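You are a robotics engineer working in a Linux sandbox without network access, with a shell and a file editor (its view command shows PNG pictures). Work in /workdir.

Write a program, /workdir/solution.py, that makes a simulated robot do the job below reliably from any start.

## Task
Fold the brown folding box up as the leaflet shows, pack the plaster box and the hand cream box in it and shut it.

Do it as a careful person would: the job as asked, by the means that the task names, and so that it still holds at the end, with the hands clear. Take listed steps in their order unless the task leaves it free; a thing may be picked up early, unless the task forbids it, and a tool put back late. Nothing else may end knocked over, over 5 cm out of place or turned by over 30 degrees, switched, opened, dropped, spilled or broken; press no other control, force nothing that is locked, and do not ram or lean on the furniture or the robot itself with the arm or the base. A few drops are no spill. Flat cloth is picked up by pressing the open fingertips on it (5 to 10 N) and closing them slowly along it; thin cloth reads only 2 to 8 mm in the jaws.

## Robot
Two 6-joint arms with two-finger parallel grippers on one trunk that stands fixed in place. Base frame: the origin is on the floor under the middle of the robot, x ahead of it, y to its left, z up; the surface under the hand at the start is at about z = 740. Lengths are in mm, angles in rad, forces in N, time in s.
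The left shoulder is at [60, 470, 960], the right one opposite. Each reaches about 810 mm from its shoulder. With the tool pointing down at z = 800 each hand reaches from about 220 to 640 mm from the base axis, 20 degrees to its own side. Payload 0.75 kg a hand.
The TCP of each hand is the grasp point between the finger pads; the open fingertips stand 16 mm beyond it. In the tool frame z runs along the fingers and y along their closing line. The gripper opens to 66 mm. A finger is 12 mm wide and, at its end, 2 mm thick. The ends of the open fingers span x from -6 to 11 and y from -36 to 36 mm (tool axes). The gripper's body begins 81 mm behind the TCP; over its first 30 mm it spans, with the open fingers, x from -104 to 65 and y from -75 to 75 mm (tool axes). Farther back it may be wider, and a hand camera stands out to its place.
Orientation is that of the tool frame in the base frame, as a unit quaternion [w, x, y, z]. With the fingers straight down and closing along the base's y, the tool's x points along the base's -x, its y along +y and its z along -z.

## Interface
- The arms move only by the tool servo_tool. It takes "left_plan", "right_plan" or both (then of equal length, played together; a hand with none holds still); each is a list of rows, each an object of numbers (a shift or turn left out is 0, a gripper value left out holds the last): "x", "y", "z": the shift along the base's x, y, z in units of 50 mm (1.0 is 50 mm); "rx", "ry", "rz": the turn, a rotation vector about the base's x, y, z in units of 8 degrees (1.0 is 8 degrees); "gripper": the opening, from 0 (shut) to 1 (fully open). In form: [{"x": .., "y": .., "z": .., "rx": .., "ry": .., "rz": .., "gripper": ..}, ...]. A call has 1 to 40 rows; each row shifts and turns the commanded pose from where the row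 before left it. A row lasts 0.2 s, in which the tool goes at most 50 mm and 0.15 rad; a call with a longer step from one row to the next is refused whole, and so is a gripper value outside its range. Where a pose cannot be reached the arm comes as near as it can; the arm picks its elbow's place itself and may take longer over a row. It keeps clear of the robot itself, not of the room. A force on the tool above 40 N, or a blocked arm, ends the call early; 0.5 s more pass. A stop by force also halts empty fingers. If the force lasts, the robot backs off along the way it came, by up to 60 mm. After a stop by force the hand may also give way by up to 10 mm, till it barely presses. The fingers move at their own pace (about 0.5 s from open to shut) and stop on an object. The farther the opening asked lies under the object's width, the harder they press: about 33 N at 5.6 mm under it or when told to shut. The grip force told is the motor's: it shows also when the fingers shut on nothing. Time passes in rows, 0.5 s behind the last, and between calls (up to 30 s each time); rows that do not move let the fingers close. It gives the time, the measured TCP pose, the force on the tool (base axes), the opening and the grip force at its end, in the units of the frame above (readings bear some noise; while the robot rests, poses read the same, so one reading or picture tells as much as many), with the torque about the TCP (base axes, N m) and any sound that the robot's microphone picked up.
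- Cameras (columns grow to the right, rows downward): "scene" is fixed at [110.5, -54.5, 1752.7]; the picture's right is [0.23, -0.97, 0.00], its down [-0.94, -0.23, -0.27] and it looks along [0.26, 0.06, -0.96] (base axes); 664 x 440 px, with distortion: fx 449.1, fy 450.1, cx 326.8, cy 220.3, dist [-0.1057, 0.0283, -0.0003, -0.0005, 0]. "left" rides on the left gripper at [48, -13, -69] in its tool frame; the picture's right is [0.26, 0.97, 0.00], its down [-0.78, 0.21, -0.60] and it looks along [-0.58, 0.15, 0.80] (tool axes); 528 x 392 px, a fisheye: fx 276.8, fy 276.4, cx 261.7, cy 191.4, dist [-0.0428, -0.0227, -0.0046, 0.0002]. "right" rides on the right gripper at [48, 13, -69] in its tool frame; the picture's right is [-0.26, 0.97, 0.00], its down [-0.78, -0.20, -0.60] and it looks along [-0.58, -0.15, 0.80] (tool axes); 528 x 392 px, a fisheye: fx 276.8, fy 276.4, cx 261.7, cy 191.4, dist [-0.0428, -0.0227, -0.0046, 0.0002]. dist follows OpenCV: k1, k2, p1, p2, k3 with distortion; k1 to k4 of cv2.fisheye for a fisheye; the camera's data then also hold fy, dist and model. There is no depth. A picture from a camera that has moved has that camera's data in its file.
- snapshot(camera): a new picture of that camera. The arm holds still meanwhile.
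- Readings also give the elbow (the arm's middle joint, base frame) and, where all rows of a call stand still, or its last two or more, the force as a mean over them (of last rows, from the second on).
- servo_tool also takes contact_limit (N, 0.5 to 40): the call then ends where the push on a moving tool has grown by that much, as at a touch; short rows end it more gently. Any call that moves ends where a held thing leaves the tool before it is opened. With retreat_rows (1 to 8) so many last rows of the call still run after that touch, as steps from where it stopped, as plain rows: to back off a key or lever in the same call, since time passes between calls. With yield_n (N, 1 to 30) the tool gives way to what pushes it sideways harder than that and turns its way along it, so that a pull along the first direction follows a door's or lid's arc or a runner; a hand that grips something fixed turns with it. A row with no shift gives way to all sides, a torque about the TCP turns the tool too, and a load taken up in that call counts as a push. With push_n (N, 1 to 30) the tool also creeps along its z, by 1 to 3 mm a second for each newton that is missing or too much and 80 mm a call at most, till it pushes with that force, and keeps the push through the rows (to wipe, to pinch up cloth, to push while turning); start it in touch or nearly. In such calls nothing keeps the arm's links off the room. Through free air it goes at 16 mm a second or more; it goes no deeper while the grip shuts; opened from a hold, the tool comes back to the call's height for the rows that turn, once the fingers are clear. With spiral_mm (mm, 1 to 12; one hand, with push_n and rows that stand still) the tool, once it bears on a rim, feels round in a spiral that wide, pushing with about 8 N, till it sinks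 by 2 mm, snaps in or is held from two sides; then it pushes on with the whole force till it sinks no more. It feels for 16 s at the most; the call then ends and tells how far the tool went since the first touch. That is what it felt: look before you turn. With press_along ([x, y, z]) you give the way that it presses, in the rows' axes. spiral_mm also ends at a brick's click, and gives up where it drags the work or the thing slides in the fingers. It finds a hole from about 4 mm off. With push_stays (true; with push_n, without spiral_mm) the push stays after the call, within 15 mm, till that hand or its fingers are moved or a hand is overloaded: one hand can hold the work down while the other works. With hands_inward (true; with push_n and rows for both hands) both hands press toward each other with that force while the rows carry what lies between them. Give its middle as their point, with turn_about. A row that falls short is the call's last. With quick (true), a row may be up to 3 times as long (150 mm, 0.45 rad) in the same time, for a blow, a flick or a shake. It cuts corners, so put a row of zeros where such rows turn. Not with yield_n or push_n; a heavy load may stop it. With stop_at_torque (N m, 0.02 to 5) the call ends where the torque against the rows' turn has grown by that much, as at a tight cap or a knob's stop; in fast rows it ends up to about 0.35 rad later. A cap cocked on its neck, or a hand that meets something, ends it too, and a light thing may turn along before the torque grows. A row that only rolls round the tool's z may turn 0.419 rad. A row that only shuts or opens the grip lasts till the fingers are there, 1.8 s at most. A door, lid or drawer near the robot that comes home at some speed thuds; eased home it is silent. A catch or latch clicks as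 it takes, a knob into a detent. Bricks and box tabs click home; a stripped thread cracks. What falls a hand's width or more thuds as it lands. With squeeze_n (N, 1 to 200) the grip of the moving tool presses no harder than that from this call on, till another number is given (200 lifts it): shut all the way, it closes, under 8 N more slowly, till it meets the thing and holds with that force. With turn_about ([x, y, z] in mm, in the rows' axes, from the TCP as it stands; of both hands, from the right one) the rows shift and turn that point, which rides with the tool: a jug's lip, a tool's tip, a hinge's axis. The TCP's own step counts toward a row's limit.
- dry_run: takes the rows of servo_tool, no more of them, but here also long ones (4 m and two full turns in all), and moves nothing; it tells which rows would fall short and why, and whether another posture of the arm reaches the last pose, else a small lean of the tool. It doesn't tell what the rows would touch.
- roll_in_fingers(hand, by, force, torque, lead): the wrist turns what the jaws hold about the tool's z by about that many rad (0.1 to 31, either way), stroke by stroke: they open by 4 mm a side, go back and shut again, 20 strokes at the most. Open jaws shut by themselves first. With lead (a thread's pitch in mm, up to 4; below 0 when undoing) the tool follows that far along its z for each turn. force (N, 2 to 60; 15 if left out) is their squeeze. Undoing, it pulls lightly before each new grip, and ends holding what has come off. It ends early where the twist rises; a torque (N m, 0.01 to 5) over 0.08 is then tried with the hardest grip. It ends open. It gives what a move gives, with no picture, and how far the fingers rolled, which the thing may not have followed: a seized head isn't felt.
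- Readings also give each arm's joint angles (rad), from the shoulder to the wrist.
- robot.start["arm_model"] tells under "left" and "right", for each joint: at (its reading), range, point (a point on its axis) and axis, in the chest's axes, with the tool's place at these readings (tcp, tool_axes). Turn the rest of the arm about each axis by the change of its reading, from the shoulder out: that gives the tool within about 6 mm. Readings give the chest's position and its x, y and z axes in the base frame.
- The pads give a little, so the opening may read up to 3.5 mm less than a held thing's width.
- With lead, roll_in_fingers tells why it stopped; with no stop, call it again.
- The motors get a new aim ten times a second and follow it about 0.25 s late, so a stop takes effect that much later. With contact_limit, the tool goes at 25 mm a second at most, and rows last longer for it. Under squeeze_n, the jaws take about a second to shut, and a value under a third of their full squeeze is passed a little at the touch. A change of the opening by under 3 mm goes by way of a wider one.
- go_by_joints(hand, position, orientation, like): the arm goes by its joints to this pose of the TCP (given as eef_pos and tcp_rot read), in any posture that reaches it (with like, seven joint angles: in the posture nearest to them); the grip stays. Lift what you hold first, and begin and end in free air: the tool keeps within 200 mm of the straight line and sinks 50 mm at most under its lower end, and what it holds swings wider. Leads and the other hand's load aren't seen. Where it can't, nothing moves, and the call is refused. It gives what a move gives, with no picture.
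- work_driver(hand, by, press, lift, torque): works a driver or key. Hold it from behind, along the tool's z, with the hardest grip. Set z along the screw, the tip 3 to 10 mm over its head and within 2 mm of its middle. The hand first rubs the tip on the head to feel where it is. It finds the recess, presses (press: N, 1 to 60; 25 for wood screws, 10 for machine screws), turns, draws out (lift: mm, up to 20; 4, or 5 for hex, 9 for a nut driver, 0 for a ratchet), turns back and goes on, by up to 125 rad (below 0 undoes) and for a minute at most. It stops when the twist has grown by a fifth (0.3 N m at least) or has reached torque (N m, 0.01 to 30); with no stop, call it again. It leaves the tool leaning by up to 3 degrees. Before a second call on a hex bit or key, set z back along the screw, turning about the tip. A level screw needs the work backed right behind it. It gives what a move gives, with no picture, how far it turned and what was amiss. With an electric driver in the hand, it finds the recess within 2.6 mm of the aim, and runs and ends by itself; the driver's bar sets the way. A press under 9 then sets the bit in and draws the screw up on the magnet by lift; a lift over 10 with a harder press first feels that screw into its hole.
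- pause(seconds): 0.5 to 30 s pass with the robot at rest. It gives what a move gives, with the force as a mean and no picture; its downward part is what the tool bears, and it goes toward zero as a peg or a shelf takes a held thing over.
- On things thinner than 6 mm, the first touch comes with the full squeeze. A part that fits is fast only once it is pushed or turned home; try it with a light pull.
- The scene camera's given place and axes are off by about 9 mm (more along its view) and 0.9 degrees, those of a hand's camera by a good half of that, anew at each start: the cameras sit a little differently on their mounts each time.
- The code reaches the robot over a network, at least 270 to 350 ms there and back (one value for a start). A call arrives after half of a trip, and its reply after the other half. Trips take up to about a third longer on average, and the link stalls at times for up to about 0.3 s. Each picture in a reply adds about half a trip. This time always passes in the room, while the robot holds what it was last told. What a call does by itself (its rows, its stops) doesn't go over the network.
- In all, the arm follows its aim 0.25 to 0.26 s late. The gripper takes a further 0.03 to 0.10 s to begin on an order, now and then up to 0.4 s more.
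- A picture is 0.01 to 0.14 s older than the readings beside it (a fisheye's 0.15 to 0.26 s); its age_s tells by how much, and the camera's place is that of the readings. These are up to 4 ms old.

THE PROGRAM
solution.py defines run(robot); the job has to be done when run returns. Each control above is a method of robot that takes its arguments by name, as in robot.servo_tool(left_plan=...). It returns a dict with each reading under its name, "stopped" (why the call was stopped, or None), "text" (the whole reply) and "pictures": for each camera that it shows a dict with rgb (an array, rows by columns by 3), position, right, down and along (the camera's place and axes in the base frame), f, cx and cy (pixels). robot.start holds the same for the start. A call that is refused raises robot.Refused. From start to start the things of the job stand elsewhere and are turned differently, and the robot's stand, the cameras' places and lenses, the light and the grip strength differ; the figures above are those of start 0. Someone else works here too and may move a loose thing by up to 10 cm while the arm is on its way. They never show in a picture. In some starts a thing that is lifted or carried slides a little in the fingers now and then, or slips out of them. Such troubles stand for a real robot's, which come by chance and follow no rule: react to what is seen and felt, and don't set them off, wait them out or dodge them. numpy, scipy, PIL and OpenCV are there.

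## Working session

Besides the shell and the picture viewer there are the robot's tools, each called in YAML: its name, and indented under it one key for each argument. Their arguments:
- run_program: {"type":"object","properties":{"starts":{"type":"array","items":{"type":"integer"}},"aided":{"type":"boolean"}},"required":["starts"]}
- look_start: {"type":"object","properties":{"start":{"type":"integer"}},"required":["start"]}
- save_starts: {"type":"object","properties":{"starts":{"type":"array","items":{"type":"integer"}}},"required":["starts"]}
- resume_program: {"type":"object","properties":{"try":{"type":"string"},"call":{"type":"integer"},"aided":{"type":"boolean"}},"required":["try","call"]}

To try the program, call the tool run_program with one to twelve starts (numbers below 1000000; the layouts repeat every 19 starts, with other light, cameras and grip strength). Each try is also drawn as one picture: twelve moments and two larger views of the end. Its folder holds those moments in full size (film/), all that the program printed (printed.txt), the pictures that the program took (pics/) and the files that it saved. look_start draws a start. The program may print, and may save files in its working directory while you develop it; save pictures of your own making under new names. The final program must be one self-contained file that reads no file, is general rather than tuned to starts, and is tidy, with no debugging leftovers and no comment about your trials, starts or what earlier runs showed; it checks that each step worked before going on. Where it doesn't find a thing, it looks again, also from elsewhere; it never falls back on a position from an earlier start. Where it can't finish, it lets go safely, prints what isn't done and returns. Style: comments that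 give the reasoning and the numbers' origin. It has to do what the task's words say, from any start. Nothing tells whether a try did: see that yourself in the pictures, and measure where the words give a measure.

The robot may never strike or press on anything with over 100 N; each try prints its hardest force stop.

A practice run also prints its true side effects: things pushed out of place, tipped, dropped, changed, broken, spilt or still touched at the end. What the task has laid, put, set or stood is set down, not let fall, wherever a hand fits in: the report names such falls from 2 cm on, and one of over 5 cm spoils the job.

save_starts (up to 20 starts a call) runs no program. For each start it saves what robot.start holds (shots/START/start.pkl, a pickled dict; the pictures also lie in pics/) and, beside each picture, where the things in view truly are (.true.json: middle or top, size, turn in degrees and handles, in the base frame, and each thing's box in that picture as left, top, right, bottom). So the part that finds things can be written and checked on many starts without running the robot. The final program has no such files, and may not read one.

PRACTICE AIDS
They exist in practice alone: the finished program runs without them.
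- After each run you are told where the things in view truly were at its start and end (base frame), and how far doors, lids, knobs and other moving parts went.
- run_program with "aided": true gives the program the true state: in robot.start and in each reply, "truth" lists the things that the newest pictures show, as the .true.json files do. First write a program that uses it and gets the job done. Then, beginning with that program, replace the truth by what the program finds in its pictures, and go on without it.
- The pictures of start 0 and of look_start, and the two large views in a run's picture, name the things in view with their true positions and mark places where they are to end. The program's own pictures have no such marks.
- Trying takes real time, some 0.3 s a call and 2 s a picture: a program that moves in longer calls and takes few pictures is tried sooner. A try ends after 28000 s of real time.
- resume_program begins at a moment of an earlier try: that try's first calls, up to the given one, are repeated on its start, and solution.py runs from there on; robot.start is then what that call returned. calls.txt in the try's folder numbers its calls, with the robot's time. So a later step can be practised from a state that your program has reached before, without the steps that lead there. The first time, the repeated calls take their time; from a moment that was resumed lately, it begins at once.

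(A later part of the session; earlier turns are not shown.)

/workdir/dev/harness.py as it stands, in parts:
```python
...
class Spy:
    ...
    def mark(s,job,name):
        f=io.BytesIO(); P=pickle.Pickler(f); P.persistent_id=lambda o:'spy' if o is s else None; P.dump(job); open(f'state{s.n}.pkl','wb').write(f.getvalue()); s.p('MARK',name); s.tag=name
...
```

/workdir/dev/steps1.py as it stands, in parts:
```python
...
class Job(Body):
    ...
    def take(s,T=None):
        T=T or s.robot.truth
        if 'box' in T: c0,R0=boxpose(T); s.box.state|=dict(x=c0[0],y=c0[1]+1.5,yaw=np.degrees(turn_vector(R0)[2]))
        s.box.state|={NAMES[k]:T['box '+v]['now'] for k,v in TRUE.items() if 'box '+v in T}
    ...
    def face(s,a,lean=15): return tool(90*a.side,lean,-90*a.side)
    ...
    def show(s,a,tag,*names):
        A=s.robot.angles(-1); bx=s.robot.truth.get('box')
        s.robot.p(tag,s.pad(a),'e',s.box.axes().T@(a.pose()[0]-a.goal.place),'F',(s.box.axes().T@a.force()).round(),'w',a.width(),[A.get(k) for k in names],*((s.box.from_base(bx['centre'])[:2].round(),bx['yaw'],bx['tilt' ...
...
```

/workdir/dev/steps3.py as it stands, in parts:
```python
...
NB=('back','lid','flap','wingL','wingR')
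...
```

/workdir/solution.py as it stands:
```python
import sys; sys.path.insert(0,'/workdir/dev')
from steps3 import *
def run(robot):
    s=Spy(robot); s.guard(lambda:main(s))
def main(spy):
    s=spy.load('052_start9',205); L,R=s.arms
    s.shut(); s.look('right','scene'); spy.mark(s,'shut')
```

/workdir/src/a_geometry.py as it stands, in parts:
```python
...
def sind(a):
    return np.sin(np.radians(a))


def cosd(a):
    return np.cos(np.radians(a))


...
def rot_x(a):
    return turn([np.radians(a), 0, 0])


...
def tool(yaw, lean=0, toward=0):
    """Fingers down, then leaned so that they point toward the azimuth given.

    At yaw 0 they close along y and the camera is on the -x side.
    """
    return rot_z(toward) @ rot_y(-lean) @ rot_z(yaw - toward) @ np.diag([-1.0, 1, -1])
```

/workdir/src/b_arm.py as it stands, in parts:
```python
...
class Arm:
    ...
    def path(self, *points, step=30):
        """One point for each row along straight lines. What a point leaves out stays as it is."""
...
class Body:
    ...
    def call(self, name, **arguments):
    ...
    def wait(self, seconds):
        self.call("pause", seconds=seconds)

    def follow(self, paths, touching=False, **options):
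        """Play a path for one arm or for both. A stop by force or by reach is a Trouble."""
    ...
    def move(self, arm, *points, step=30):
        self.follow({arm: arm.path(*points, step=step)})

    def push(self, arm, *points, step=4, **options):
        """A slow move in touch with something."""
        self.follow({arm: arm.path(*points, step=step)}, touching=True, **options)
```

```bash
cd /workdir && cat dev/steps3.py dev/exp_head.txt runs/039_start9/solution.py dev/last.sh dev/clear.py
```

```text
from steps2 import *
import steps2
NB=('back','lid','flap','wingL','wingR')
class Job(steps2.Job):
    def seat(s):
        a=s.right
        def at(z,f=0,l=35): return s.at((0,-69,z),s.face(a,l),None,66,(0,0,-f))
        s.move(a,at(100),at(68)); s.push(a,at(59),at(59,14)); s.show(a,'seat','front','top','inner')
    def back(s):
        a=s.left; W=241.5; at=s.arc((0,76.5),(0,1),tool(0),5)
        s.move(a,at(0,W+6,dz=100),at(0,W+6,dz=10))
        s.braced(a,at(0,W+6),at(0,W+6,fz=-2),at(0,W,4,fz=-2),at(0,W,8,fz=-2)); s.show(a,'push',*NB)
        for t in (5,10,20,30): s.braced(a,at(t-2.5,W-(t-2.5)**2/250,8,1.5),at(t,W-t*t/250,8,1.5),step=6); s.show(a,t,*NB)
        s.wait(2); s.braced(a,at(30,W),at(28,W+15),step=10); s.show(a,'rest',*NB)
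        def at(t,r,l): return s.at((0,129.5+r*cosd(t),2+r*sind(t)),s.face(a,l),None,50)
        s.move(a,at(20,260,30),at(2,208,30)); s.show(a,'low',*NB)
        s.push(a,at(2,183,30),*[at(t,172,33) for t in range(10,116,15)],step=12); s.wait(5); s.show(a,'held',*NB)
        s.move(a,at(85,180,33),at(50,180,33),at(40,230,33),at(60,290,25),step=20); s.show(a,'off',*NB)
    def on(s,name,xy,phi=0,k=1,w=0,**state):
        b=Box(0,0,0); b.state=s.box.state|{NAMES[n]:v for n,v in state.items()}; A,t=b.frames()[name]
        c=1 if name=='flap' else k; R=A@rot_z(-k*phi)@np.array([[-c,0,0],[0,0,-c],[0,-1,0]]).T; s.off=np.array([3,0,0])
        return Point(t+A@np.r_[xy,0]-R@s.off,R,w,np.zeros(3))
    def pull(s):
        a=s.left; b0,l0=s.box.state['back wall'],s.box.state['lid']
        s.move(a,s.on('lid',(0,370),w=66),s.on('lid',(0,257),w=66),step=20); s.push(a,Point(opening=0)); s.show(a,'grip',*NB)
        for t in (.25,.5,.75,1):
            s.push(a,*[s.on('lid',(0,257),back=b0+(80-b0)*u,lid=l0+(25-l0)*u) for u in (t-.125,t)],step=8); s.show(a,t,*NB)
        s.wait(8); s.push(a,s.on('lid',(0,257),back=50,lid=25),step=10); s.push(a,Point(opening=40)); s.move(a,s.on('lid',(0,345),w=40,back=50,lid=25)); s.show(a,'off',*NB)
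    def wing(s,k):
        a=s.left; n='wing'+'LR'[k>0]; name=NAMES[n]
        def at(t,up=0,w=0): return s.on(name,(k*118,233+up),np.interp(t,[80,145],[10,42]),k,w,**{n:t})
        s.move(a,at(0,110,50),at(0,0,50),step=20); s.push(a,Point(opening=0)); s.show(a,'grip',*NB)
        s.push(a,*[at(t) for t in range(10,161,10)],step=8); s.show(a,160,*NB)
        s.wait(8); s.call('snapshot',camera='scene'); s.push(a,at(130),at(100),step=8); s.push(a,Point(opening=25)); s.move(a,at(100,110,25)); s.show(a,'off',*NB)
    def back2(s):
        a,h=s.left,s.right
        def grip(t=0,w=0,z=22): return s.at(np.r_[0,-78,t/6]+rot_x(t)@[0,5,z],rot_x(t)@tool(0),None,w)
        s.up(h,80); s.move(h,grip(0,36,80),grip(0,36),step=15); s.push(h,grip(0,3)); s.show(h,'grip',*NB)
        s.push(h,grip(6,3),grip(12,3)); s.show(h,'tilt',*NB); s.call('snapshot',camera='left'); s.robot.p(s.robot.truth.get('box lid flap',{}).get('centre'))
        def at(t,r,l): return s.at((0,76.5+r*cosd(t),2+r*sind(t)),s.face(a,l),None,50)
        s.move(a,s.at((0,200,150),s.face(a,20)),at(22,320,33),at(3,280,33),at(3,222,33),step=20); s.show(a,'low',*NB)
        s.push(a,at(14,226,33),step=10)
        s.push(h,grip(6,3),grip(0,3)._replace(force=-10*UP)); s.show(a,'down',*NB)
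        for t in range(40,106,20): s.push(a,at(t-10,222,33),at(t,222,33),step=12); s.show(a,t,*NB)
        s.push(a,at(106,220,33),step=12); s.wait(8); s.show(a,'held',*NB)
        s.move(a,at(80,230,33),at(50,230,33),at(40,280,33),at(60,320,25),step=20); s.show(a,'off',*NB)
        s.push(h,grip(0,3),grip(0,36)); s.move(h,grip(0,36,80)); s.take(); s.seat()
    def flap(s):
        a=s.left; f0=s.box.state['flap']
        def at(t,up=0,w=0): return s.on('flap',(0,288+up),np.interp(t,[0,100],[0,25]),-1,w,flap=t,lid=np.interp(t,[f0,30],[s.box.state['lid'],12]),back=np.interp(t,[f0,30],[s.box.state['back wall'],42]))
        s.move(a,at(f0,70,66),at(f0,0,66),step=20); s.push(a,Point(opening=0)); s.show(a,'grip',*NB)
        for t in (0,30,60,80,100):
            s.push(a,at(t-10),at(t),step=8); s.show(a,t,*NB)
        s.wait(8); s.call('snapshot',camera='scene'); s.push(a,at(80),at(60),step=8); s.push(a,Point(opening=25)); s.move(a,at(60,60,25)); s.show(a,'off',*NB)
    def shut(s):
        a,h=s.left,s.right
        def at(y,z,l,w=0,f=0): return s.at((0,y,z),rot_x(-l)@tool(0),(0,1,-1),w,(0,-f,0))
        def pol(t,r,l): return at(76.5+r*cosd(t),r*sind(t),l)
        s.move(a,at(230,290,10,66),at(300,200,40,66),at(215,40,55,66),step=20); s.show(a,'behind',*NB)
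        for y in (150,120,95): s.push(a,at(y,40,55,66),step=8); s.show(a,y,*NB)
        s.push(a,at(81,42,45,66)); s.show(a,'open',*NB)
        def r(y,z,l=20): return s.at((0,y,z),s.face(h,l),None,50)
        s.move(h,Point(force=np.zeros(3)),r(-80,66,45),r(-130,70,45),r(-130,65),step=15); s.show(h,'out',*NB)
        for l in (38,33): s.push(a,at(80,42,l,66)); s.show(a,l,*NB)
        for y in (-95,-85,-75,-69): s.push(h,r(y,63),step=6); s.show(h,'flap',*NB)
        s.call('snapshot',camera='right')
        for l in (28,22): s.push(a,at(79,42,l,66)); s.show(a,l,*NB)
        s.move(h,r(-130,70),r(-130,70,30),step=15); s.show(h,'away',*NB); s.call('snapshot',camera='right')
        for l in (20,15,12,9): s.push(a,at(79,42,l,66)); s.show(a,l,*NB)
        s.robot.mark(s,'down')
        s.wait(8); s.move(a,at(90,55,25,66),at(130,190,25,66),step=10); s.show(a,'off',*NB); s.wait(10); s.show(a,'later',*NB)
    def lid(s):
        a=s.left; h=s.right
        s.push(h,s.at((0,-70,59),s.face(h,45),None,66,(0,0,-14)))
        def at(t,r,l=33,z=2): return s.at((0,76.5+r*cosd(t),z+r*sind(t)),s.face(a,l),None,50)
        s.move(a,at(40,280),at(40,226)); s.push(a,*[at(t,222) for t in range(50,91,10)],*[at(t,165,33,54) for t in range(100,143,7)],step=15); s.wait(8); s.show(a,'held',*NB)
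        s.move(a,at(110,170,33,54),at(85,222),at(60,230),at(60,300,25),step=20); s.show(a,'off',*NB)
    s=Job(spy); L,R=s.arms
    s.look(); s.slide((376,64)); s.look(); s.move(L,s.at((-80,100,100),s.face(L))); s.hold(R,20,5,66,22,20); s.look()
    s.side(-1); s.take(); s.move(L,s.at((0,130,110),s.face(L)),s.at((100,100,100),s.face(L))); s.up(R,25); s.hold(R,-20,5,66,22,20,25); s.take(); spy.mark(s,'near')
    s.side(1); spy.mark(s,'sides')
import sys; sys.path.insert(0,'/workdir/dev')
from steps2 import *
def run(robot):
    s=Spy(robot); s.guard(lambda:main(s))
def main(spy):
    s=spy.load('038_start9',44); L,R=s.arms
    for k in (1,-1):
        s.move(L,s.at((k*100,110,90),s.face(L))); s.up(R,25); s.hold(R,k*18,-25,66,22,16,25); s.take(); s.ear(k,1)
    s.up(R)
    for k in (-1,1):
        s.move(R,s.at((k*100,-110,90),s.face(R))); z=90 if k<0 else 25; s.up(L,z); s.hold(L,k*18,15,66,15,14,z); s.take(); s.ear(k,-1)
    s.move(R,s.at((0,-190,100),tool(0))); s.up(L,25); s.hold(L,0,15,66,15,14,25); s.look('right','scene'); spy.mark(s,'ears')
    s.front(); s.look('right'); spy.mark(s,'front'); s.roll(); s.look('right','scene'); spy.mark(s,'rolled')
#!/bin/bash
# show log of newest run, and make a sheet of its pictures: last.sh [cols] [scale] [python slice]
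d=$(ls -d /workdir/runs/*/ | sort | tail -1); echo $d; cut -c1-${W:-230} $d/log.txt | tail -${N:-70}; tail -5 $d/printed.txt | cut -c1-300
cd /workdir/dev; python3 -c "
from base0 import *
L=pickle.load(open('$d/log.pkl','rb'))
ims=[]
for l in L[${3:-:}]:
    im=l['pic']['rgb'].copy()
    if l['cam']=='scene': im=cv2.resize(im[90:330,80:403],(528,392),interpolation=cv2.INTER_CUBIC)
    cv2.putText(im,l['tag'],(5,385),0,0.7,(255,255,0),2); ims.append(im)
if ims: sheet(ims,${1:-3},'/workdir/tmp/a.png',${2:-0.8})"
import numpy as np, itertools
# boxes in the tool frame (origin at TCP)
def parts(side):
    return {'rail':((-28,28),(-75,75),(-150,-81)),'block':((-104,-28),(-21,21),(-135,-88)),'eye':((38,62),(-13*side-13,-13*side+13),(-92,-62))}
def cloud(side,w):
    P=[]
    for b in parts(side).values(): P+=list(itertools.product(*[np.linspace(lo,hi,int((hi-lo)/12)+2) for lo,hi in b]))
    for h in np.linspace(0,95,12):
        for x in (-2-min(h,70)*.44,8+min(h,70)*.3):
            for y in (w/2,w/2+2+min(h,70)*.37): P+=[(x,y,16-h),(x,-y,16-h)]
    return np.array(P)
def clearance(pl,Rl,wl,pr,Rr,wr):
    best=(999,'')
    for (p,R,w,sd),(p2,R2,sd2) in (((pl,Rl,wl,1),(pr,Rr,-1)),((pr,Rr,wr,-1),(pl,Rl,1))):
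        X=((cloud(sd,w)-[0,0,16])@R.T+p-p2)@R2+[0,0,16]
        for n,b in parts(sd2).items():
            b=np.array(b); e=np.maximum(b[:,0]-X,X-b[:,1]); d=np.linalg.norm(np.maximum(e,0),axis=1)+np.minimum(e.max(1),0)
            best=min(best,(round(float(d.min())),'LR'[sd2<0]+n))
    return best
```

```bash
cd /workdir && ls runs | tail -8; N=60 dev/last.sh 3 0.8; ls runs/055_start9 runs/055_start9/film; cat dev/base0.py dev/kin0.py dev/vis0.py
```

```text
048_start5
049_start5
050_start9
051_start9
052_start9
053_start9
054_start9
055_start9
/workdir/runs/055_start9/
206 behind [ -0.8 214.6  40.4] e [-0.8 -0.5  0.3] F [-2.  1.  1.] w 65.6 [34.2, 22.7, 55.8, 93.6, 93.2] [-0. -2.] 6.0 0
207 150 [  0.7 149.9  40. ] e [0.8 0.  0. ] F [-2.  2.  2.] w 65.6 [56.9, 27.9, None, 93.6, 93.2] [-0. -2.] 6.0 0
208 120 [  0.  120.1  40. ] e [ 0.1  0.1 -0. ] F [-3.  2.  1.] w 65.6 [73.6, 31.3, None, 93.5, 93.2] [-0. -2.] 6.0 0
209 95 [ 0.6 95.7 39.5] e [ 0.5  0.6 -0.5] F [-2.  4.  1.] w 65.6 [87.4, 32.9, None, 93.5, 93.2] [-0. -2.] 6.0 0
210 open [ 1.9 81.8 42.8] e [2.1 0.9 0.9] F [-0.  2. -1.] w 65.6 [90.5, 51.0, 55.5, 93.5, 93.2] [-0. -2.] 6.0 1
211 out [   1.1 -128.9   64.8] e [ 1.1  1.1 -0.2] F [-3. -2.  2.] w 49.9 [90.5, 46.9, 55.5, 93.5, 93.1] [ 1. -6.] 6.0 0
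212 38 [ 1.5 78.1 45.8] e [ 1.5 -1.5  4.2] F [1. 2. 0.] w 65.7 [90.5, 52.8, 55.5, 93.5, 93.1] [  0. -10.] 6.0 0
213 33 [ 1.3 77.5 45.4] e [ 1.6 -2.3  3.7] F [-2.  1.  3.] w 66.0 [90.5, 58.8, 55.5, 93.5, 93.1] [  1. -12.] 6.0 0
214 flap [  1.5 -96.9  61.3] e [ 1.5 -1.9 -1.7] F [-4. -5. -1.] w 49.9 [90.5, 59.5, 59.3, 93.5, 93.1] [  1. -13.] 6.0 0
215 flap [  2.4 -92.6  56.7] e [ 2.5 -7.6 -6.2] F [-4. -8. -2.] w 50.1 [90.5, 58.6, 70.0, 93.5, 93.1] [  1. -13.] 6.0 0
216 flap [  4.7 -86.5  56.9] e [  4.7 -11.6  -6. ] F [ -6. -13.   0.] w 50.2 [90.5, 56.3, 80.0, 93.5, 93.1] [  3. -13.] 6.0 0
217 flap [  7.1 -83.7  57.4] e [  7.1 -14.7  -5.5] F [ -8. -19.   3.] w 50.6 [90.5, 55.7, 82.8, 93.5, 93.1] [  5. -12.] 6.0 0
219 28 [ 7.7 80.7 50.4] e [7.8 2.  8.9] F [-3. 12. 12.] w 65.1 [90.5, 57.5, 88.9, 93.5, 93.1] [  7. -12.] 6.0 0
220 22 [ 5.9 75.7 51.7] e [ 6.3 -3.  10.5] F [-1.  3.  7.] w 66.2 [90.5, 63.2, 114.7, 93.5, 93.1] [  5. -18.] 5.0 0
221 away [  -0.4 -129.6   70.4] e [-0.3  0.4  0.4] F [ 4.  3. -1.] w 50.1 [86.5, 74.2, 60.9, 93.5, 92.8] [  3. -22.] 6.0 0
223 20 [ 2.  76.8 45.1] e [ 2.3 -2.   3.5] F [-1.  1.  4.] w 65.9 [86.4, 78.0, 60.8, 93.5, 92.8] [  3. -22.] 6.0 0
224 15 [ 2.2 77.2 45.1] e [ 2.3 -1.7  3.3] F [-1.  1.  3.] w 65.9 [87.0, 84.2, 58.6, 93.5, 92.8] [  3. -22.] 6.0 0
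225 12 [ 2.  76.1 46.3] e [ 2.2 -2.8  4.8] F [-1.  2.  5.] w 65.9 [88.6, 84.8, 51.8, 93.5, 92.8] [  3. -22.] 6.0 0
226 9 [ 2.1 74.7 47.8] e [ 2.2 -4.1  6.5] F [-2.  3.  7.] w 65.9 [90.5, 84.6, 45.6, 93.5, 92.8] [  3. -22.] 6.0 0
226 MARK down
228 off [  0.4 129.  190.7] e [ 0.4 -0.9  0.8] F [-1. -1. -2.] w 65.6 [None, 51.5, 47.6, 93.5, 92.8] [ -1. -41.] 6.0 0
229 later [  2.1 128.9 194.7] e [ 2.1 -1.   5. ] F [ 1. -0. -1.] w 65.6 [None, 51.5, 47.6, 93.5, 92.8] [ -1. -41.] 6.0 0
231 LOOK {'front wall': 89.5, 'wall top': 83.4, 'inner wall': 95.8, 'back wall': 46.8, 'lid': 51.5, 'flap': 47.6, 'near side': 90.4, 'near front ear': 89.6, 'near back ear': 87.7, 'near wing': 93.5, 'far side': 89.2, 'far front ea
231 MARK shut
runs/055_start9:
calls.txt
film
film.png
log.pkl
log.txt
pics
printed.txt
solution.py
state226.pkl
state231.pkl

runs/055_start9/film:
00_538s.png
01_538s.png
02_539s.png
03_539s.png
04_539s.png
05_569s.png
06_569s.png
07_598s.png
08_598s.png
09_598s.png
10_599s.png
11_599s.png
import numpy as np, cv2, pickle, time, json
from scipy.spatial.transform import Rotation as Rot
np.set_printoptions(precision=1,suppress=True,linewidth=200)
def rv(v): return Rot.from_rotvec(v).as_matrix()
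def logR(R): return Rot.from_matrix(R).as_rotvec()
def Rx(d): return rv([np.radians(d),0,0])
def Ry(d): return rv([0,np.radians(d),0])
def Rz(d): return rv([0,0,np.radians(d)])
DOWN=np.diag([-1.,1,-1])
def q2R(q): return Rot.from_quat([q[1],q[2],q[3],q[0]]).as_matrix()
H=('left','right')
class Bot:
    def __init__(s,robot):
        s.r=robot; s.last=robot.start; s.log=[]; s.out=open('log.txt','w')
        if 'left_eef_pos' not in s.last: s.last=robot.pause(seconds=0.5)
        s.cmd={h:s.pose(h) for h in H}
    def p(s,*a): print(*a,file=s.out,flush=True)
    def pose(s,h): return np.array(s.last[h+'_eef_pos'],float), q2R(s.last[h+'_tcp_rot'])
    def force(s,h): return np.array(s.last[h+'_contact_force'])
    def move(s,left=None,right=None,step=30,turn=0.14,**kw):
        plans={}
        for h,path in (('left',left),('right',right)):
            if path is None: continue
            if isinstance(path,tuple): path=[path]
            p,R=s.cmd[h]; rows=[]
            for w in path:
                p1=p if w[0] is None else np.array(w[0],float); R1=R if w[1] is None else w[1]
                d=p1-p; v=logR(R1@R.T)
                n=max(1,int(np.ceil(max(np.linalg.norm(d)/step,np.linalg.norm(v)/turn))))
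                row=dict(zip(('x','y','z','rx','ry','rz'),map(float,np.r_[d/n/50,np.degrees(v)/n/8])))
                if len(w)>2 and w[2] is not None: row['gripper']=float(w[2])
                rows+=[row]*n; p,R=p1,R1
            plans[h]=rows; s.cmd[h]=(p,R)
        n=max(map(len,plans.values()))
        for h in plans: plans[h]+=[{}]*(n-len(plans[h]))
        for i in range(0,n,40):
            s.last=s.r.servo_tool(**{h+'_plan':v[i:i+40] for h,v in plans.items()},**kw)
            if s.last['stopped']:
                s.p('STOP',s.last['stopped'])
                for h in plans: s.cmd[h]=s.pose(h)
                return False
        return True
    def snap(s,c,tag=''):
        r=s.r.snapshot(camera=c)
        s.log.append(dict(cam=c,tag=tag,pic=r['pictures'][c],truth=r.get('truth'),read={k:v for k,v in s.last.items() if k not in('pictures','truth')},cmd=dict(s.cmd)))
        s.truth={t['name'].replace('brown folding ',''):t for t in r.get('truth') or []}
        return r['pictures'][c]
    def angles(s): return {k[4:]:t['now'] for k,t in s.truth.items() if 'now' in t and abs(t['now'])>0.4}
    def save(s): pickle.dump(s.log,open('log.pkl','wb'))
def camR(c): return np.array([c['right'],c['down'],c['along']],float).T
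def project(c,P,pos=None,R=None):
    pos=c['position'] if pos is None else pos; R=camR(c) if R is None else R
    q=(np.asarray(P,float)-pos)@R; k=c['dist']
    if c['model']=='fisheye':
        r=np.hypot(q[...,0],q[...,1])+1e-9; t=np.arctan2(r,q[...,2]); t=np.minimum(t,1.4); t2=t*t
        td=t*(1+t2*(k[0]+t2*(k[1]+t2*(k[2]+t2*k[3])))); x=q[...,0]*td/r; y=q[...,1]*td/r
    else:
        a=q[...,0]/q[...,2]; b=q[...,1]/q[...,2]; r2=a*a+b*b; g=1+r2*(k[0]+r2*(k[1]+r2*k[4]))
        x=a*g+2*k[2]*a*b+k[3]*(r2+2*a*a); y=b*g+k[2]*(r2+2*b*b)+2*k[3]*a*b
    return np.stack([c['cx']+c['f']*x,c['cy']+c['fy']*y],-1)
def sheet(ims,cols,path,scale=1):
    h=max(i.shape[0] for i in ims); w=max(i.shape[1] for i in ims)
    rows=-(-len(ims)//cols); S=np.zeros((rows*h,cols*w,3),np.uint8)
    for k,i in enumerate(ims): S[k//cols*h:k//cols*h+i.shape[0],k%cols*w:k%cols*w+i.shape[1]]=i
    if scale!=1: S=cv2.resize(S,None,fx=scale,fy=scale,interpolation=cv2.INTER_AREA if scale<1 else cv2.INTER_CUBIC)
    cv2.imwrite(path,S[...,::-1])
from base0 import *
SIGN={'left':-1,'right':1}
def rz(a): c,s=np.cos(a),np.sin(a); return np.array([[c,-s,0],[s,c,0],[0,0,1.]])
def ry(a): c,s=np.cos(a),np.sin(a); return np.array([[c,0,s],[0,1.,0],[-s,0,c]])
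def shoulder(h): return np.array([60,-470*SIGN[h],960.])
def q6(read,h): return np.array(read[h+'_joint angles'])[[0,1,3,4,5,6]]
def fk(h,q,full=False):
    s=SIGN[h]; S=shoulder(h); R1=rz(s*q[0]); R2=R1@ry(q[1]); E=S+R2@[59.55,0,300]
    R3=R2@ry(q[2]); W=E+R3[:,2]*300; R4=R3@rz(s*q[3]); R5=R4@ry(q[4]); R=R5@rz(s*q[5]); p=W+R[:,2]*199.7
    if full: return p,R,np.array([S,S,E,W,W,W]),np.array([s*R1[:,2],R1[:,1],R1[:,1],s*R3[:,2],R4[:,1],s*R[:,2]])
    return p,R
def ik(h,p,R):
    s=SIGN[h]; w=np.asarray(p)-R[:,2]*199.7-shoulder(h); d=np.linalg.norm(w); a=np.hypot(59.55,300); b=300
    if d>a+b-1: return None
    az=np.arctan2(w[1],w[0]); pol=np.arctan2(np.hypot(*w[:2]),w[2])
    q2=pol-np.arccos((a*a+d*d-b*b)/(2*a*d))-np.arctan2(59.55,300)
    f=pol+np.arccos((b*b+d*d-a*a)/(2*b*d))
    M=(rz(az)@ry(f)).T@R
    return np.array([s*az,q2,f-q2,s*np.arctan2(M[1,2],M[0,2]),np.arccos(M[2,2]),s*np.arctan2(M[2,1],-M[2,0])])
def reach(h,p,R): return np.linalg.norm(np.asarray(p)-R[:,2]*199.7-shoulder(h))
def tool(yaw,tilt=0,toward=0):
    """fingers point down, leaned by tilt toward azimuth `toward`; yaw 0 = closing along y, camera on the -x side"""
    return Rz(toward)@Ry(-tilt)@Rz(yaw-toward)@DOWN
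def boxpose(truth):
    T={t['name'].replace('brown folding ',''):t for t in truth} if isinstance(truth,list) else truth
    loc={'box back wall':(0,76.5),'box front wall':(0,-76.5),'box left side':(-86.5,0),'box right side':(86.5,0)}
    A=[0j];B=[complex(*T['box']['centre'][:2])]
    for k in loc:
        if k in T: A.append(complex(*loc[k]));B.append(complex(*T[k]['pivot'][:2]))
    flat=all(abs(t.get('now',0))<1 for t in T.values())
    loc={'box lid':(0,201.4),'box inner wall':(0,-162.5),'box left side':(-113,0),'box right side':(113,0),'box back wall':(0,103.3),'box front wall':(0,-103.3),'box left back ear':(-113,102.5),'box left front ear':(-113,-102.5),'box right back ear':(113,102.5),'box right front ear':(113,-102.5),'box left lid wing':(-102.5,204.5)}
    if flat:
        for k in loc:
            if k in T: A.append(complex(*loc[k]));B.append(complex(*T[k]['centre'][:2]))
    A=np.array(A);B=np.array(B)
    r=np.sum((B-B.mean())*np.conj(A-A.mean()))+3000*np.exp(1j*np.radians(T['box']['yaw'])); r/=abs(r); t=B.mean()-r*A.mean()
    return np.array([t.real,t.imag,741.5]),Rz(np.degrees(np.angle(r)))
from kin0 import *
# name: parent, hinge point, hinge axis, outline (flat coords), indices of outline edges that are free cuts
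def _panels():
    P={}
    P['floor']=(None,None,None,[(-86.5,-76.5),(86.5,-76.5),(86.5,76.5),(-86.5,76.5)],[])
    P['front']=('floor',(0,-76.5),(-1,0),[(87.5,-76.5),(87.5,-129.5),(-87.5,-129.5),(-87.5,-76.5)],[0,2])
    P['top']=('front',(0,-129.5),(-1,0),[(85,-129.5),(85,-136.5),(-85,-136.5),(-85,-129.5)],[])
    P['inner']=('top',(0,-136.5),(-1,0),[(84.5,-136.5),(81.5,-186.5),(65,-186.5),(63,-189.5),(32,-189.5),(30,-186.5),(-30,-186.5),(-32,-189.5),(-63,-189.5),(-65,-186.5),(-81.5,-186.5),(-84.5,-136.5)],[0,1,3,5,7,9,10])
    P['back']=('floor',(0,76.5),(1,0),[(85,76.5),(85,129.5),(-85,129.5),(-85,76.5)],[0,2])
    P['lid']=('back',(0,129.5),(1,0),[(82.3,129.5),(82.3,273),(-82.3,273),(-82.3,129.5)],[])
    P['flap']=('lid',(0,273),(1,0),[(77,273),(65,318),(-65,318),(-77,273)],[0,1,2])
    for n,s in (('L',-1),('R',1)):
        m=lambda pts:[(s*x,y) for x,y in pts]
        P['side'+n]=('floor',(s*86.5,0),(0,-s),m([(86.5,-73.2),(139.5,-73.2),(139.5,73.2),(86.5,73.2)]),[1])
        for e,t in (('fear',-1),('bear',1)):
            P[e+n]=('side'+n,(s*113.5,t*73.2),(t,0),m([(90,t*73.2),(90,t*132.5),(126.5,t*132.5),(138,t*113),(138,t*73.2)]),[0,1,2,3])
        P['wing'+n]=('lid',(s*82.3,200),(0,-s),m([(82.3,136),(94,141),(106,152),(118,169),(127,188),(127,249),(82.3,265)]),[0,1,2,3,4,5])
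    return P
PANELS=_panels(); HINGES=[k for k in PANELS if k!='floor']
TRUE={'front':'front wall','top':'wall top','inner':'inner wall','back':'back wall','lid':'lid','flap':'lid flap','sideL':'left side','sideR':'right side','fearL':'left front ear','fearR':'right front ear','bearL':'left back ear','bearR':'right back ear','wingL':'left lid wing','wingR':'right lid wing'}
def frames(ang):
    F={'floor':(np.eye(3),np.zeros(3))}
    for k in HINGES:
        par,pt,ax=PANELS[k][:3]; R=rv(np.r_[ax,0]*np.radians(ang.get(k,0))); pt=np.r_[pt,0.]
        Rp,tp=F[par]; F[k]=(Rp@R,tp+Rp@(pt-R@pt))
    return F
def flat_samples(step=6):
    pts=[];nrm=[];kind=[];tag=[]
    def add(a,b,n,k,t):
        a=np.array(a,float);b=np.array(b,float);L=np.linalg.norm(b-a);m=max(1,int((L-3)/step))
        for i in range(m): pts.append(a+(b-a)*(1.5+(i+.5)/m*(L-3))/L); nrm.append(n); kind.append(k); tag.append(t)
    for k,(par,pt,ax,poly,free) in PANELS.items():
        poly=np.array(poly,float); sg=np.sign(cv2.contourArea(poly.astype(np.float32),True))
        for i in free:
            if k in('front','back') or (k[1:4]=='ear' and i==0): continue
            a,b=poly[i],poly[(i+1)%len(poly)]; d=(b-a)/np.linalg.norm(b-a); add(a,b,sg*np.array([d[1],-d[0]]),0,(k,i))
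        if par and k not in('top','inner'): add(poly[-1],poly[0],np.array([ax[1],ax[0]],float),1,(k,-1))
    return np.c_[pts,np.zeros(len(pts))],np.c_[nrm,np.zeros(len(pts))],np.array(kind),tag
FS=flat_samples()
def feats(c):
    if 'F' not in c:
        im=cv2.GaussianBlur(c['rgb'].astype(np.float32),(0,0),0.7)
        c['F']=np.dstack([im[...,0]-im[...,2],im.mean(2)])
    return c['F']
def measure(c,pos,R,c0,R0,rng_px,creases=True):
    P,N,K,_=FS; P=P@R0.T+c0; N=N@R0.T
    facing=(((pos-P)*N).sum(1)>0)&(K==0)
    P=P+np.where(facing,-1.5,1.5)[:,None]*[0,0,1]
    u=project(c,P,pos,R); t=project(c,P+np.cross(N,[0,0,1]),pos,R)-u; n=np.c_[t[:,1],-t[:,0]]; n/=np.linalg.norm(n,axis=1)[:,None]+1e-9
    sc=((project(c,P+N,pos,R)-u)*n).sum(1); n*=np.sign(sc)[:,None]; sc=abs(sc)
    h,w=c['rgb'].shape[:2]
    ok=(u[:,0]>4)&(u[:,0]<w-5)&(u[:,1]>4)&(u[:,1]<h-5)&(((P-pos)@R[:,2])>0.4*np.linalg.norm(P-pos,axis=1))
    M=16; s=np.arange(-rng_px*2-M,rng_px*2+M+1)*0.5
    g=(u[:,None]+s[None,:,None]*n[:,None]).astype(np.float32)
    pr=cv2.remap(feats(c),g[...,0],g[...,1],cv2.INTER_LINEAR); ch,lu=pr[...,0],pr[...,1]
    sh=lambda a,k:a[:,M+k:a.shape[1]-M+k]
    nc=ch/(lu+10)
    clear=np.minimum.reduce([sh(lu,k) for k in(-10,-6,6,10)])>55
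    e=(sh(ch,-2)-sh(ch,2))/(sh(lu,-6)+10)*((sh(nc,-6)>0.25)&(sh(nc,-6)-sh(nc,6)>0.2)&clear)
    score=e.copy()
    wd=np.clip(np.round(sc*4*2),4,14).astype(int)
    ls=cv2.GaussianBlur(lu,(9,1),2)
    for k in np.unique(wd):
        m=(K==1)&(wd==k)
        score[m]=((np.minimum(sh(ls,-k),sh(ls,k))*0.3+0.35*(sh(ls,-k)+sh(ls,k))-sh(ls,0))/(sh(ls,0)+10)*((sh(nc,-k)>0.25)&(sh(nc,k)>0.25)&clear))[m]*2*creases
    ss=s[M:-M]; i=np.argmax(score*(1-0.3*(ss/rng_px)**2),1); a=np.arange(len(i)); ok&=(i>0)&(i<len(ss)-1)&(score[a,i]>0.08); i=np.clip(i,1,len(ss)-2)
    l,m,r=score[a,i-1],score[a,i],score[a,i+1]; ok&=(l>0)&(r>0)
    d=ss[i]+np.clip(0.25*(l-r)/np.minimum(l-2*m+r,-1e-6),-.5,.5)
    return P[ok],(u+n*d[:,None])[ok],n[ok],np.flatnonzero(ok),sc[ok]
def fitcam(c,c0,R0,pos=None,R=None):
    p0=np.array(c['position'] if pos is None else pos,float); Rc=camR(c) if R is None else R; x=np.zeros(6); sig=np.r_[[8]*3,[0.05]*3]
    for rng_px in (36,24,16,10,6,4,3,3):
        P,u,n,idx,sc=measure(c,p0+x[:3],rv(x[3:])@Rc,c0,R0,rng_px,rng_px<=10)
        if len(P)<25: return None
        f=lambda x:((project(c,P,p0+x[:3],rv(x[3:])@Rc)-u)*n).sum(1)
        for it in range(4):
            r=f(x); J=np.stack([(f(x+np.eye(6)[k]*sig[k]*1e-3)-r)*1e3 for k in range(6)],1)
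            s=rng_px/5; w=1/(1+(r/s)**2)/(s*s*3)
            A=J.T@(J*w[:,None])+np.eye(6); x=x-sig*np.linalg.solve(A,J.T@(w*r)+x/sig)
    r=f(x)
    return dict(pos=p0+x[:3],R=rv(x[3:])@Rc,P=P,u=u,n=n,idx=idx,r=r,sc=sc,sd=np.sqrt(np.diag(np.linalg.inv(A)))*sig)
```

View /workdir/tmp/a.png

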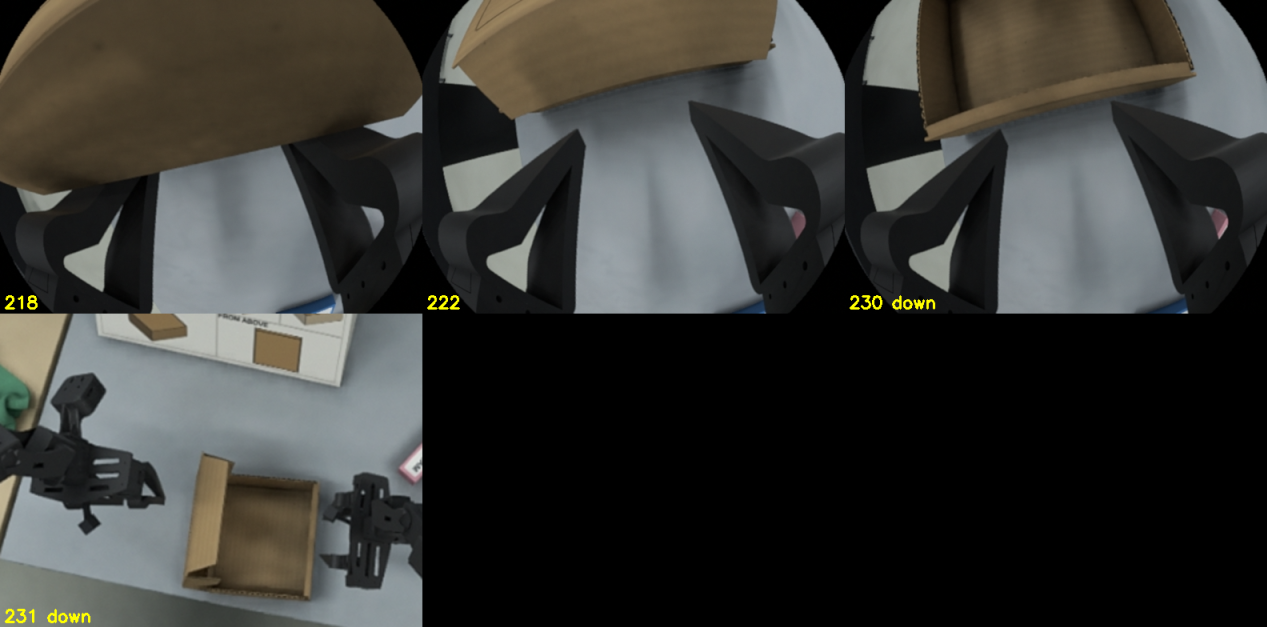

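View /workdir/start0/pics/000_scene.png

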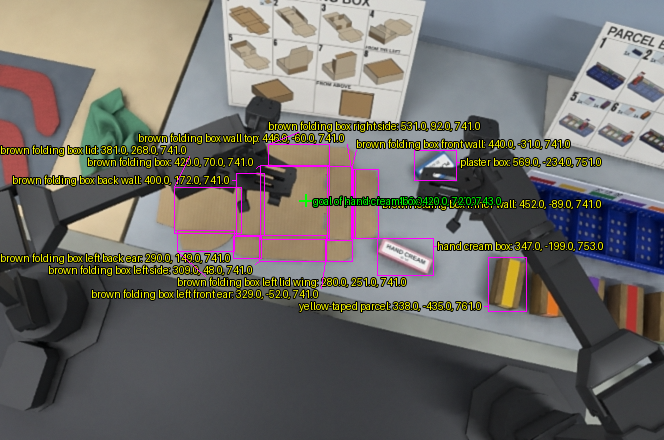

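```bash
cd /workdir && cat >> dev/steps3.py <<'EOF'
    def shut(s):
        a,h=s.left,s.right
        def at(y,z,l,w=66,f=0): return s.at((0,y,z),rot_x(-l)@tool(0),(0,1,-1),w,(0,-f,0))
        def r(y,z,l=50,f=0): return s.at((0,y,z),s.face(h,l),None,66,(0,0,-f))
        s.move(h,Point(force=np.zeros(3)),r(-80,68),r(-100,60),r(-95,22),r(-83,22),step=15); s.show(h,'stop',*NB)
        s.move(a,at(230,290,10),at(300,200,40),at(215,44,55),step=20); s.show(a,'behind',*NB)
        for y in (150,120,95): s.push(a,at(y,44,55),step=8); s.show(a,y,*NB)
        for l in (45,38,32): s.push(a,at(80,44,l)); s.show(a,l,*NB)
        s.call('snapshot',camera='right'); s.take(); lam=s.box.state['lid']+s.box.state['back wall']-90
        hy,hz=76.5-143.5*sind(lam),54.5+143.5*cosd(lam)
        def fl(t,d=31): return r(hy-d*sind(t)-4,hz+d*cosd(t))
        s.move(h,r(-135,25),r(-135,hz+5),fl(100),step=20); s.show(h,'up',*NB)
        for t in (130,150,170,185): s.push(h,fl(t-10),fl(t)); s.show(h,t,*NB)
        s.call('snapshot',camera='right')
        s.follow({h:h.path(r(-62,66),step=4),a:a.path(at(80,43,27),at(80,42,23),step=1.5)},touching=True); s.show(h,'in',*NB)
        s.move(h,r(-100,75),step=10); s.show(h,'away',*NB); s.call('snapshot',camera='right'); s.robot.mark(s,'in')
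        for l in (18,13): s.push(a,at(80,42,l)); s.show(a,l,*NB)
        s.move(h,r(-90,90),r(-55,85)); s.push(h,r(-55,60),r(-55,60,f=8)); s.show(h,'press',*NB)
        s.robot.mark(s,'down')
        s.move(a,at(90,55,25),at(130,190,25),step=10); s.wait(8); s.show(h,'held',*NB)
        s.move(h,r(-55,75),r(-130,100),step=10); s.show(h,'off',*NB); s.wait(10); s.show(h,'later',*NB)
EOF
```

```text
(no output)
```

resume_program:
  try: "052_start9"
  call: 205
  aided: true

```text
start 9: the program ran to its end; ended at 607 s after 28 calls; force stops 0; side effects: none; picture: runs/056_start9/film.png
truly, at the start (base frame, mm): brown folding box middle [422.0, 66.0, 741.0], turned 4.0 degrees; plaster box middle [495.0, -320.0, 751.0], turned -171.0 degrees; brown folding box inside top [422.0, 68.0, 743.0], turned 4.0 degrees; hand cream box middle [576.0, -211.0, 753.0], turned 147.0 degrees; brown folding box inner wall middle [432.0, -96.0, 741.0], turned to -0.0 degrees (shut 90.0, open 0.0); brown folding box left side middle [309.0, 59.0, 741.0], turned to -0.0 degrees (shut 90.0, open 0.0); brown folding box left back ear middle [302.0, 161.0, 741.0], turned to 0.0 degrees (shut 90.0, open 0.0); brown folding box wall top middle [430.0, -67.0, 741.0], turned to -0.0 degrees (shut 90.0, open 0.0); brown folding box back wall middle [415.0, 169.0, 741.0], turned to -0.0 degrees (shut 90.0, open 0.0); brown folding box left front ear middle [316.0, -44.0, 741.0], turned to -0.0 degrees (shut 90.0, open 0.0); brown folding box front wall middle [428.0, -37.0, 741.0], turned to -0.0 degrees (shut 90.0, open 0.0); brown folding box left lid wing middle [307.0, 263.0, 741.0], turned to 0.0 degrees (shut 90.0, open 0.0); yellow-taped parcel middle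 [388.0, -435.0, 761.0], turned -93.0 degrees; brown folding box lid middle [409.0, 267.0, 741.0], turned to 0.0 degrees (shut 90.0, open 0.0); brown folding box right side middle [535.0, 73.0, 741.0], turned to -0.0 degrees (shut 90.0, open 0.0); brown folding box right back ear middle [528.0, 175.0, 741.0], turned to 0.0 degrees (shut 90.0, open 0.0)
truly, at the end (base frame, mm): brown folding box middle [388.0, 57.0, 741.0], turned 6.0 degrees; plaster box middle [495.0, -320.0, 751.0], turned -171.0 degrees; brown folding box inside top [387.0, 59.0, 743.0], turned 6.0 degrees; hand cream box middle [576.0, -211.0, 753.0], turned 147.0 degrees; brown folding box wall top middle [395.0, -16.0, 795.0], turned to 83.6 degrees (shut 90.0, open 0.0); brown folding box front wall middle [395.0, -19.0, 768.0], turned to 89.5 degrees (shut 90.0, open 0.0); brown folding box inner wall middle [395.0, -13.0, 769.0], turned to 96.5 degrees (shut 90.0, open 0.0); brown folding box lid flap middle [394.0, -8.0, 766.0], turned to 84.0 degrees (shut 90.0, open 0.0); brown folding box right front ear middle [452.0, -10.0, 768.0], turned to 89.6 degrees (shut 90.0, open 0.0); brown folding box lid middle [387.0, 64.0, 791.0], turned to 94.7 degrees (shut 90.0, open 0.0); brown folding box left lid wing middle [307.0, 53.0, 771.0], turned to 93.4 degrees (shut 90.0, open 0.0); brown folding box left side middle [302.0, 48.0, 768.0], turned to 90.4 degrees (shut 90.0, open 0.0); brown folding box right lid wing middle [468.0, 70.0, 771.0], turned to 92.9 degrees (shut 90.0, open 0.0); brown folding box right side middle [474.0, 66.0, 768.0], turned to 89.7 degrees (shut 90.0, open 0.0); brown folding box back wall middle [380.0, 134.0, 768.0], turned to 87.8 degrees (shut 90.0, open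 0.0); brown folding box right back ear middle [437.0, 136.0, 768.0], turned to 89.5 degrees (shut 90.0, open 0.0)
truly, parts that move: brown folding box inner wall turns from 90 (shut) to 0 (open) degrees: -0 at the start, -0 to 97.1 on the way, 96.5 at the end; brown folding box left side turns from 90 (shut) to 0 (open) degrees: -0 at the start, -0 to 90.4 on the way, 90.4 at the end; brown folding box left back ear turns from 90 (shut) to 0 (open) degrees: 0 at the start, 0 to 90 on the way, 89.5 at the end; brown folding box wall top turns from 90 (shut) to 0 (open) degrees: -0 at the start, -0 to 83.6 on the way, 83.6 at the end; brown folding box back wall turns from 90 (shut) to 0 (open) degrees: -0 at the start, -0 to 90.5 on the way, 87.8 at the end; brown folding box left front ear turns from 90 (shut) to 0 (open) degrees: -0 at the start, -0 to -0 on the way, -0 at the end; brown folding box front wall turns from 90 (shut) to 0 (open) degrees: -0 at the start, -0 to 89.5 on the way, 89.5 at the end; brown folding box left lid wing turns from 90 (shut) to 0 (open) degrees: 0 at the start, 0 to 93.6 on the way, 93.4 at the end
```

```bash
cd /workdir && dev/last.sh 3 0.8
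```

```text
/workdir/runs/056_start9/
206 stop [ -0.2 -83.5  21.9] e [-0.2 -0.5 -0.1] F [-3. -2.  2.] w 66.4 [None, 22.7, 55.8, 93.6, 93.2] [0. 0.] 6.0 0
207 behind [ -1.4 213.8  45.5] e [-1.5 -1.3  1.5] F [-1.  0.  1.] w 65.6 [24.2, 34.4, 55.4, 93.5, 93.2] [ 2. -2.] 6.0 0
208 150 [  0.5 150.7  43.1] e [ 0.7  0.8 -0.8] F [-1.  2.  1.] w 65.6 [48.9, 42.3, 55.3, 93.5, 93.2] [ 2. -2.] 6.0 0
209 120 [  1.  120.7  44. ] e [1.2 0.9 0. ] F [-2.  3.  2.] w 65.7 [63.5, 48.0, None, 93.5, 93.2] [ 2. -1.] 6.0 0
210 95 [ 1.3 96.  44.1] e [1.4 1.  0. ] F [-1.  4.  1.] w 65.4 [77.6, 48.2, None, 93.5, 93.2] [ 2. -1.] 6.0 1
211 45 [ 1.7 80.2 45.6] e [1.9 0.3 1.7] F [ 0. -0. -1.] w 65.4 [90.5, 49.9, 55.3, 93.5, 93.1] [ 3. -1.] 6.0 0
212 38 [ 1.9 79.4 46.4] e [ 2.1 -0.5  2.6] F [ 0.  2. -1.] w 65.4 [90.5, 57.2, 55.3, 93.5, 93.1] [ 3. -1.] 6.0 0
213 32 [ 2.7 78.5 45.9] e [ 3.1 -1.4  2.1] F [-3.  2.  3.] w 65.9 [90.5, 64.4, 55.3, 93.5, 93.1] [ 3. -1.] 6.0 0
215 up [  1.1 -87.7 110.2] e [1.1 0.5 0.9] F [-3. -2. -0.] w 66.4 [90.5, 64.8, 55.3, 93.5, 93.1] [ 0. -2.] 6.0 0
216 130 [  1.4 -81.5  94.8] e [1.4 0.  0.1] F [-2. -3.  2.] w 66.3 [90.4, 65.6, 63.9, 93.5, 93.1] [ 0. -1.] 6.0 0
217 150 [  2.8 -74.2  88.9] e [ 2.8 -1.   1.1] F [-1. -4.  3.] w 66.4 [90.1, 66.0, 79.7, 93.5, 93.1] [ 0. -1.] 6.0 0
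218 170 [  3.3 -65.5  84.5] e [ 3.3 -2.4  0.3] F [-4. -6.  3.] w 66.4 [89.4, 67.4, 100.7, 93.5, 93.1] [ 0. -1.] 6.0 0
219 185 [  3.5 -57.8  83.8] e [ 3.5 -2.7 -0. ] F [-2. -6.  2.] w 66.4 [89.2, 67.4, 119.0, 93.5, 93.1] [ 0. -1.] 6.0 0
221 in [ 35.9 -66.5  61.9] e [ 2.9 -4.3 -4.1] F [ 2. -3.  0.] w 66.4 [89.8, 75.7, 107.8, 93.5, 93.1] [ 0. -1.] 6.0 0
222 away [  1.  -98.6  75.4] e [1.  1.4 0.4] F [ 2.  2. -2.] w 66.4 [88.5, 77.9, 95.8, 93.5, 93.1] [ 0. -2.] 6.0 0
223 MARK in
224 18 [ 1.3 78.6 44.6] e [ 1.4 -1.2  3. ] F [-3.  4.  3.] w 65.8 [88.7, 82.0, 94.7, 93.5, 93.1] [-0. -3.] 6.0 0
225 13 [ 1.7 78.9 43.6] e [ 1.9 -0.9  2. ] F [-2.  3.  2.] w 65.8 [88.6, 88.4, 91.0, 93.5, 93.1] [ 1. -3.] 6.0 0
227 press [ -1.7 -56.3  56. ] e [-1.7 -1.3 -4. ] F [ 4.  3. 11.] w 65.7 [87.8, 94.5, 85.0, 93.4, 93.0] [ 1. -3.] 5.0 0
227 MARK down
229 held [ 30.8 -56.8  55.5] e [-2.2 -1.9 -4.3] F [ 2.  3. 12.] w 65.7 [87.8, 94.6, 84.0, 93.4, 92.9] [-0. -4.] 6.0 1
230 off [  -0.  -129.4  100.7] e [0.  0.6 0.7] F [ 2.  2. -1.] w 65.9 [87.8, 94.7, 84.0, 93.4, 92.9] [-0. -5.] 6.0 0
231 later [  -1.1 -130.8  102.1] e [-1.1 -0.8  2.1] F [ 2.  1. -2.] w 65.9 [87.8, 94.7, 84.0, 93.4, 92.9] [-0. -5.] 6.0 0
233 LOOK {'front wall': 89.5, 'wall top': 83.6, 'inner wall': 96.5, 'back wall': 87.8, 'lid': 94.7, 'flap': 84.0, 'near side': 90.4, 'near front ear': 89.6, 'near back ear': 90.0, 'near wing': 93.4, 'far side': 89.7, 'far front ea
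233 MARK shut
```

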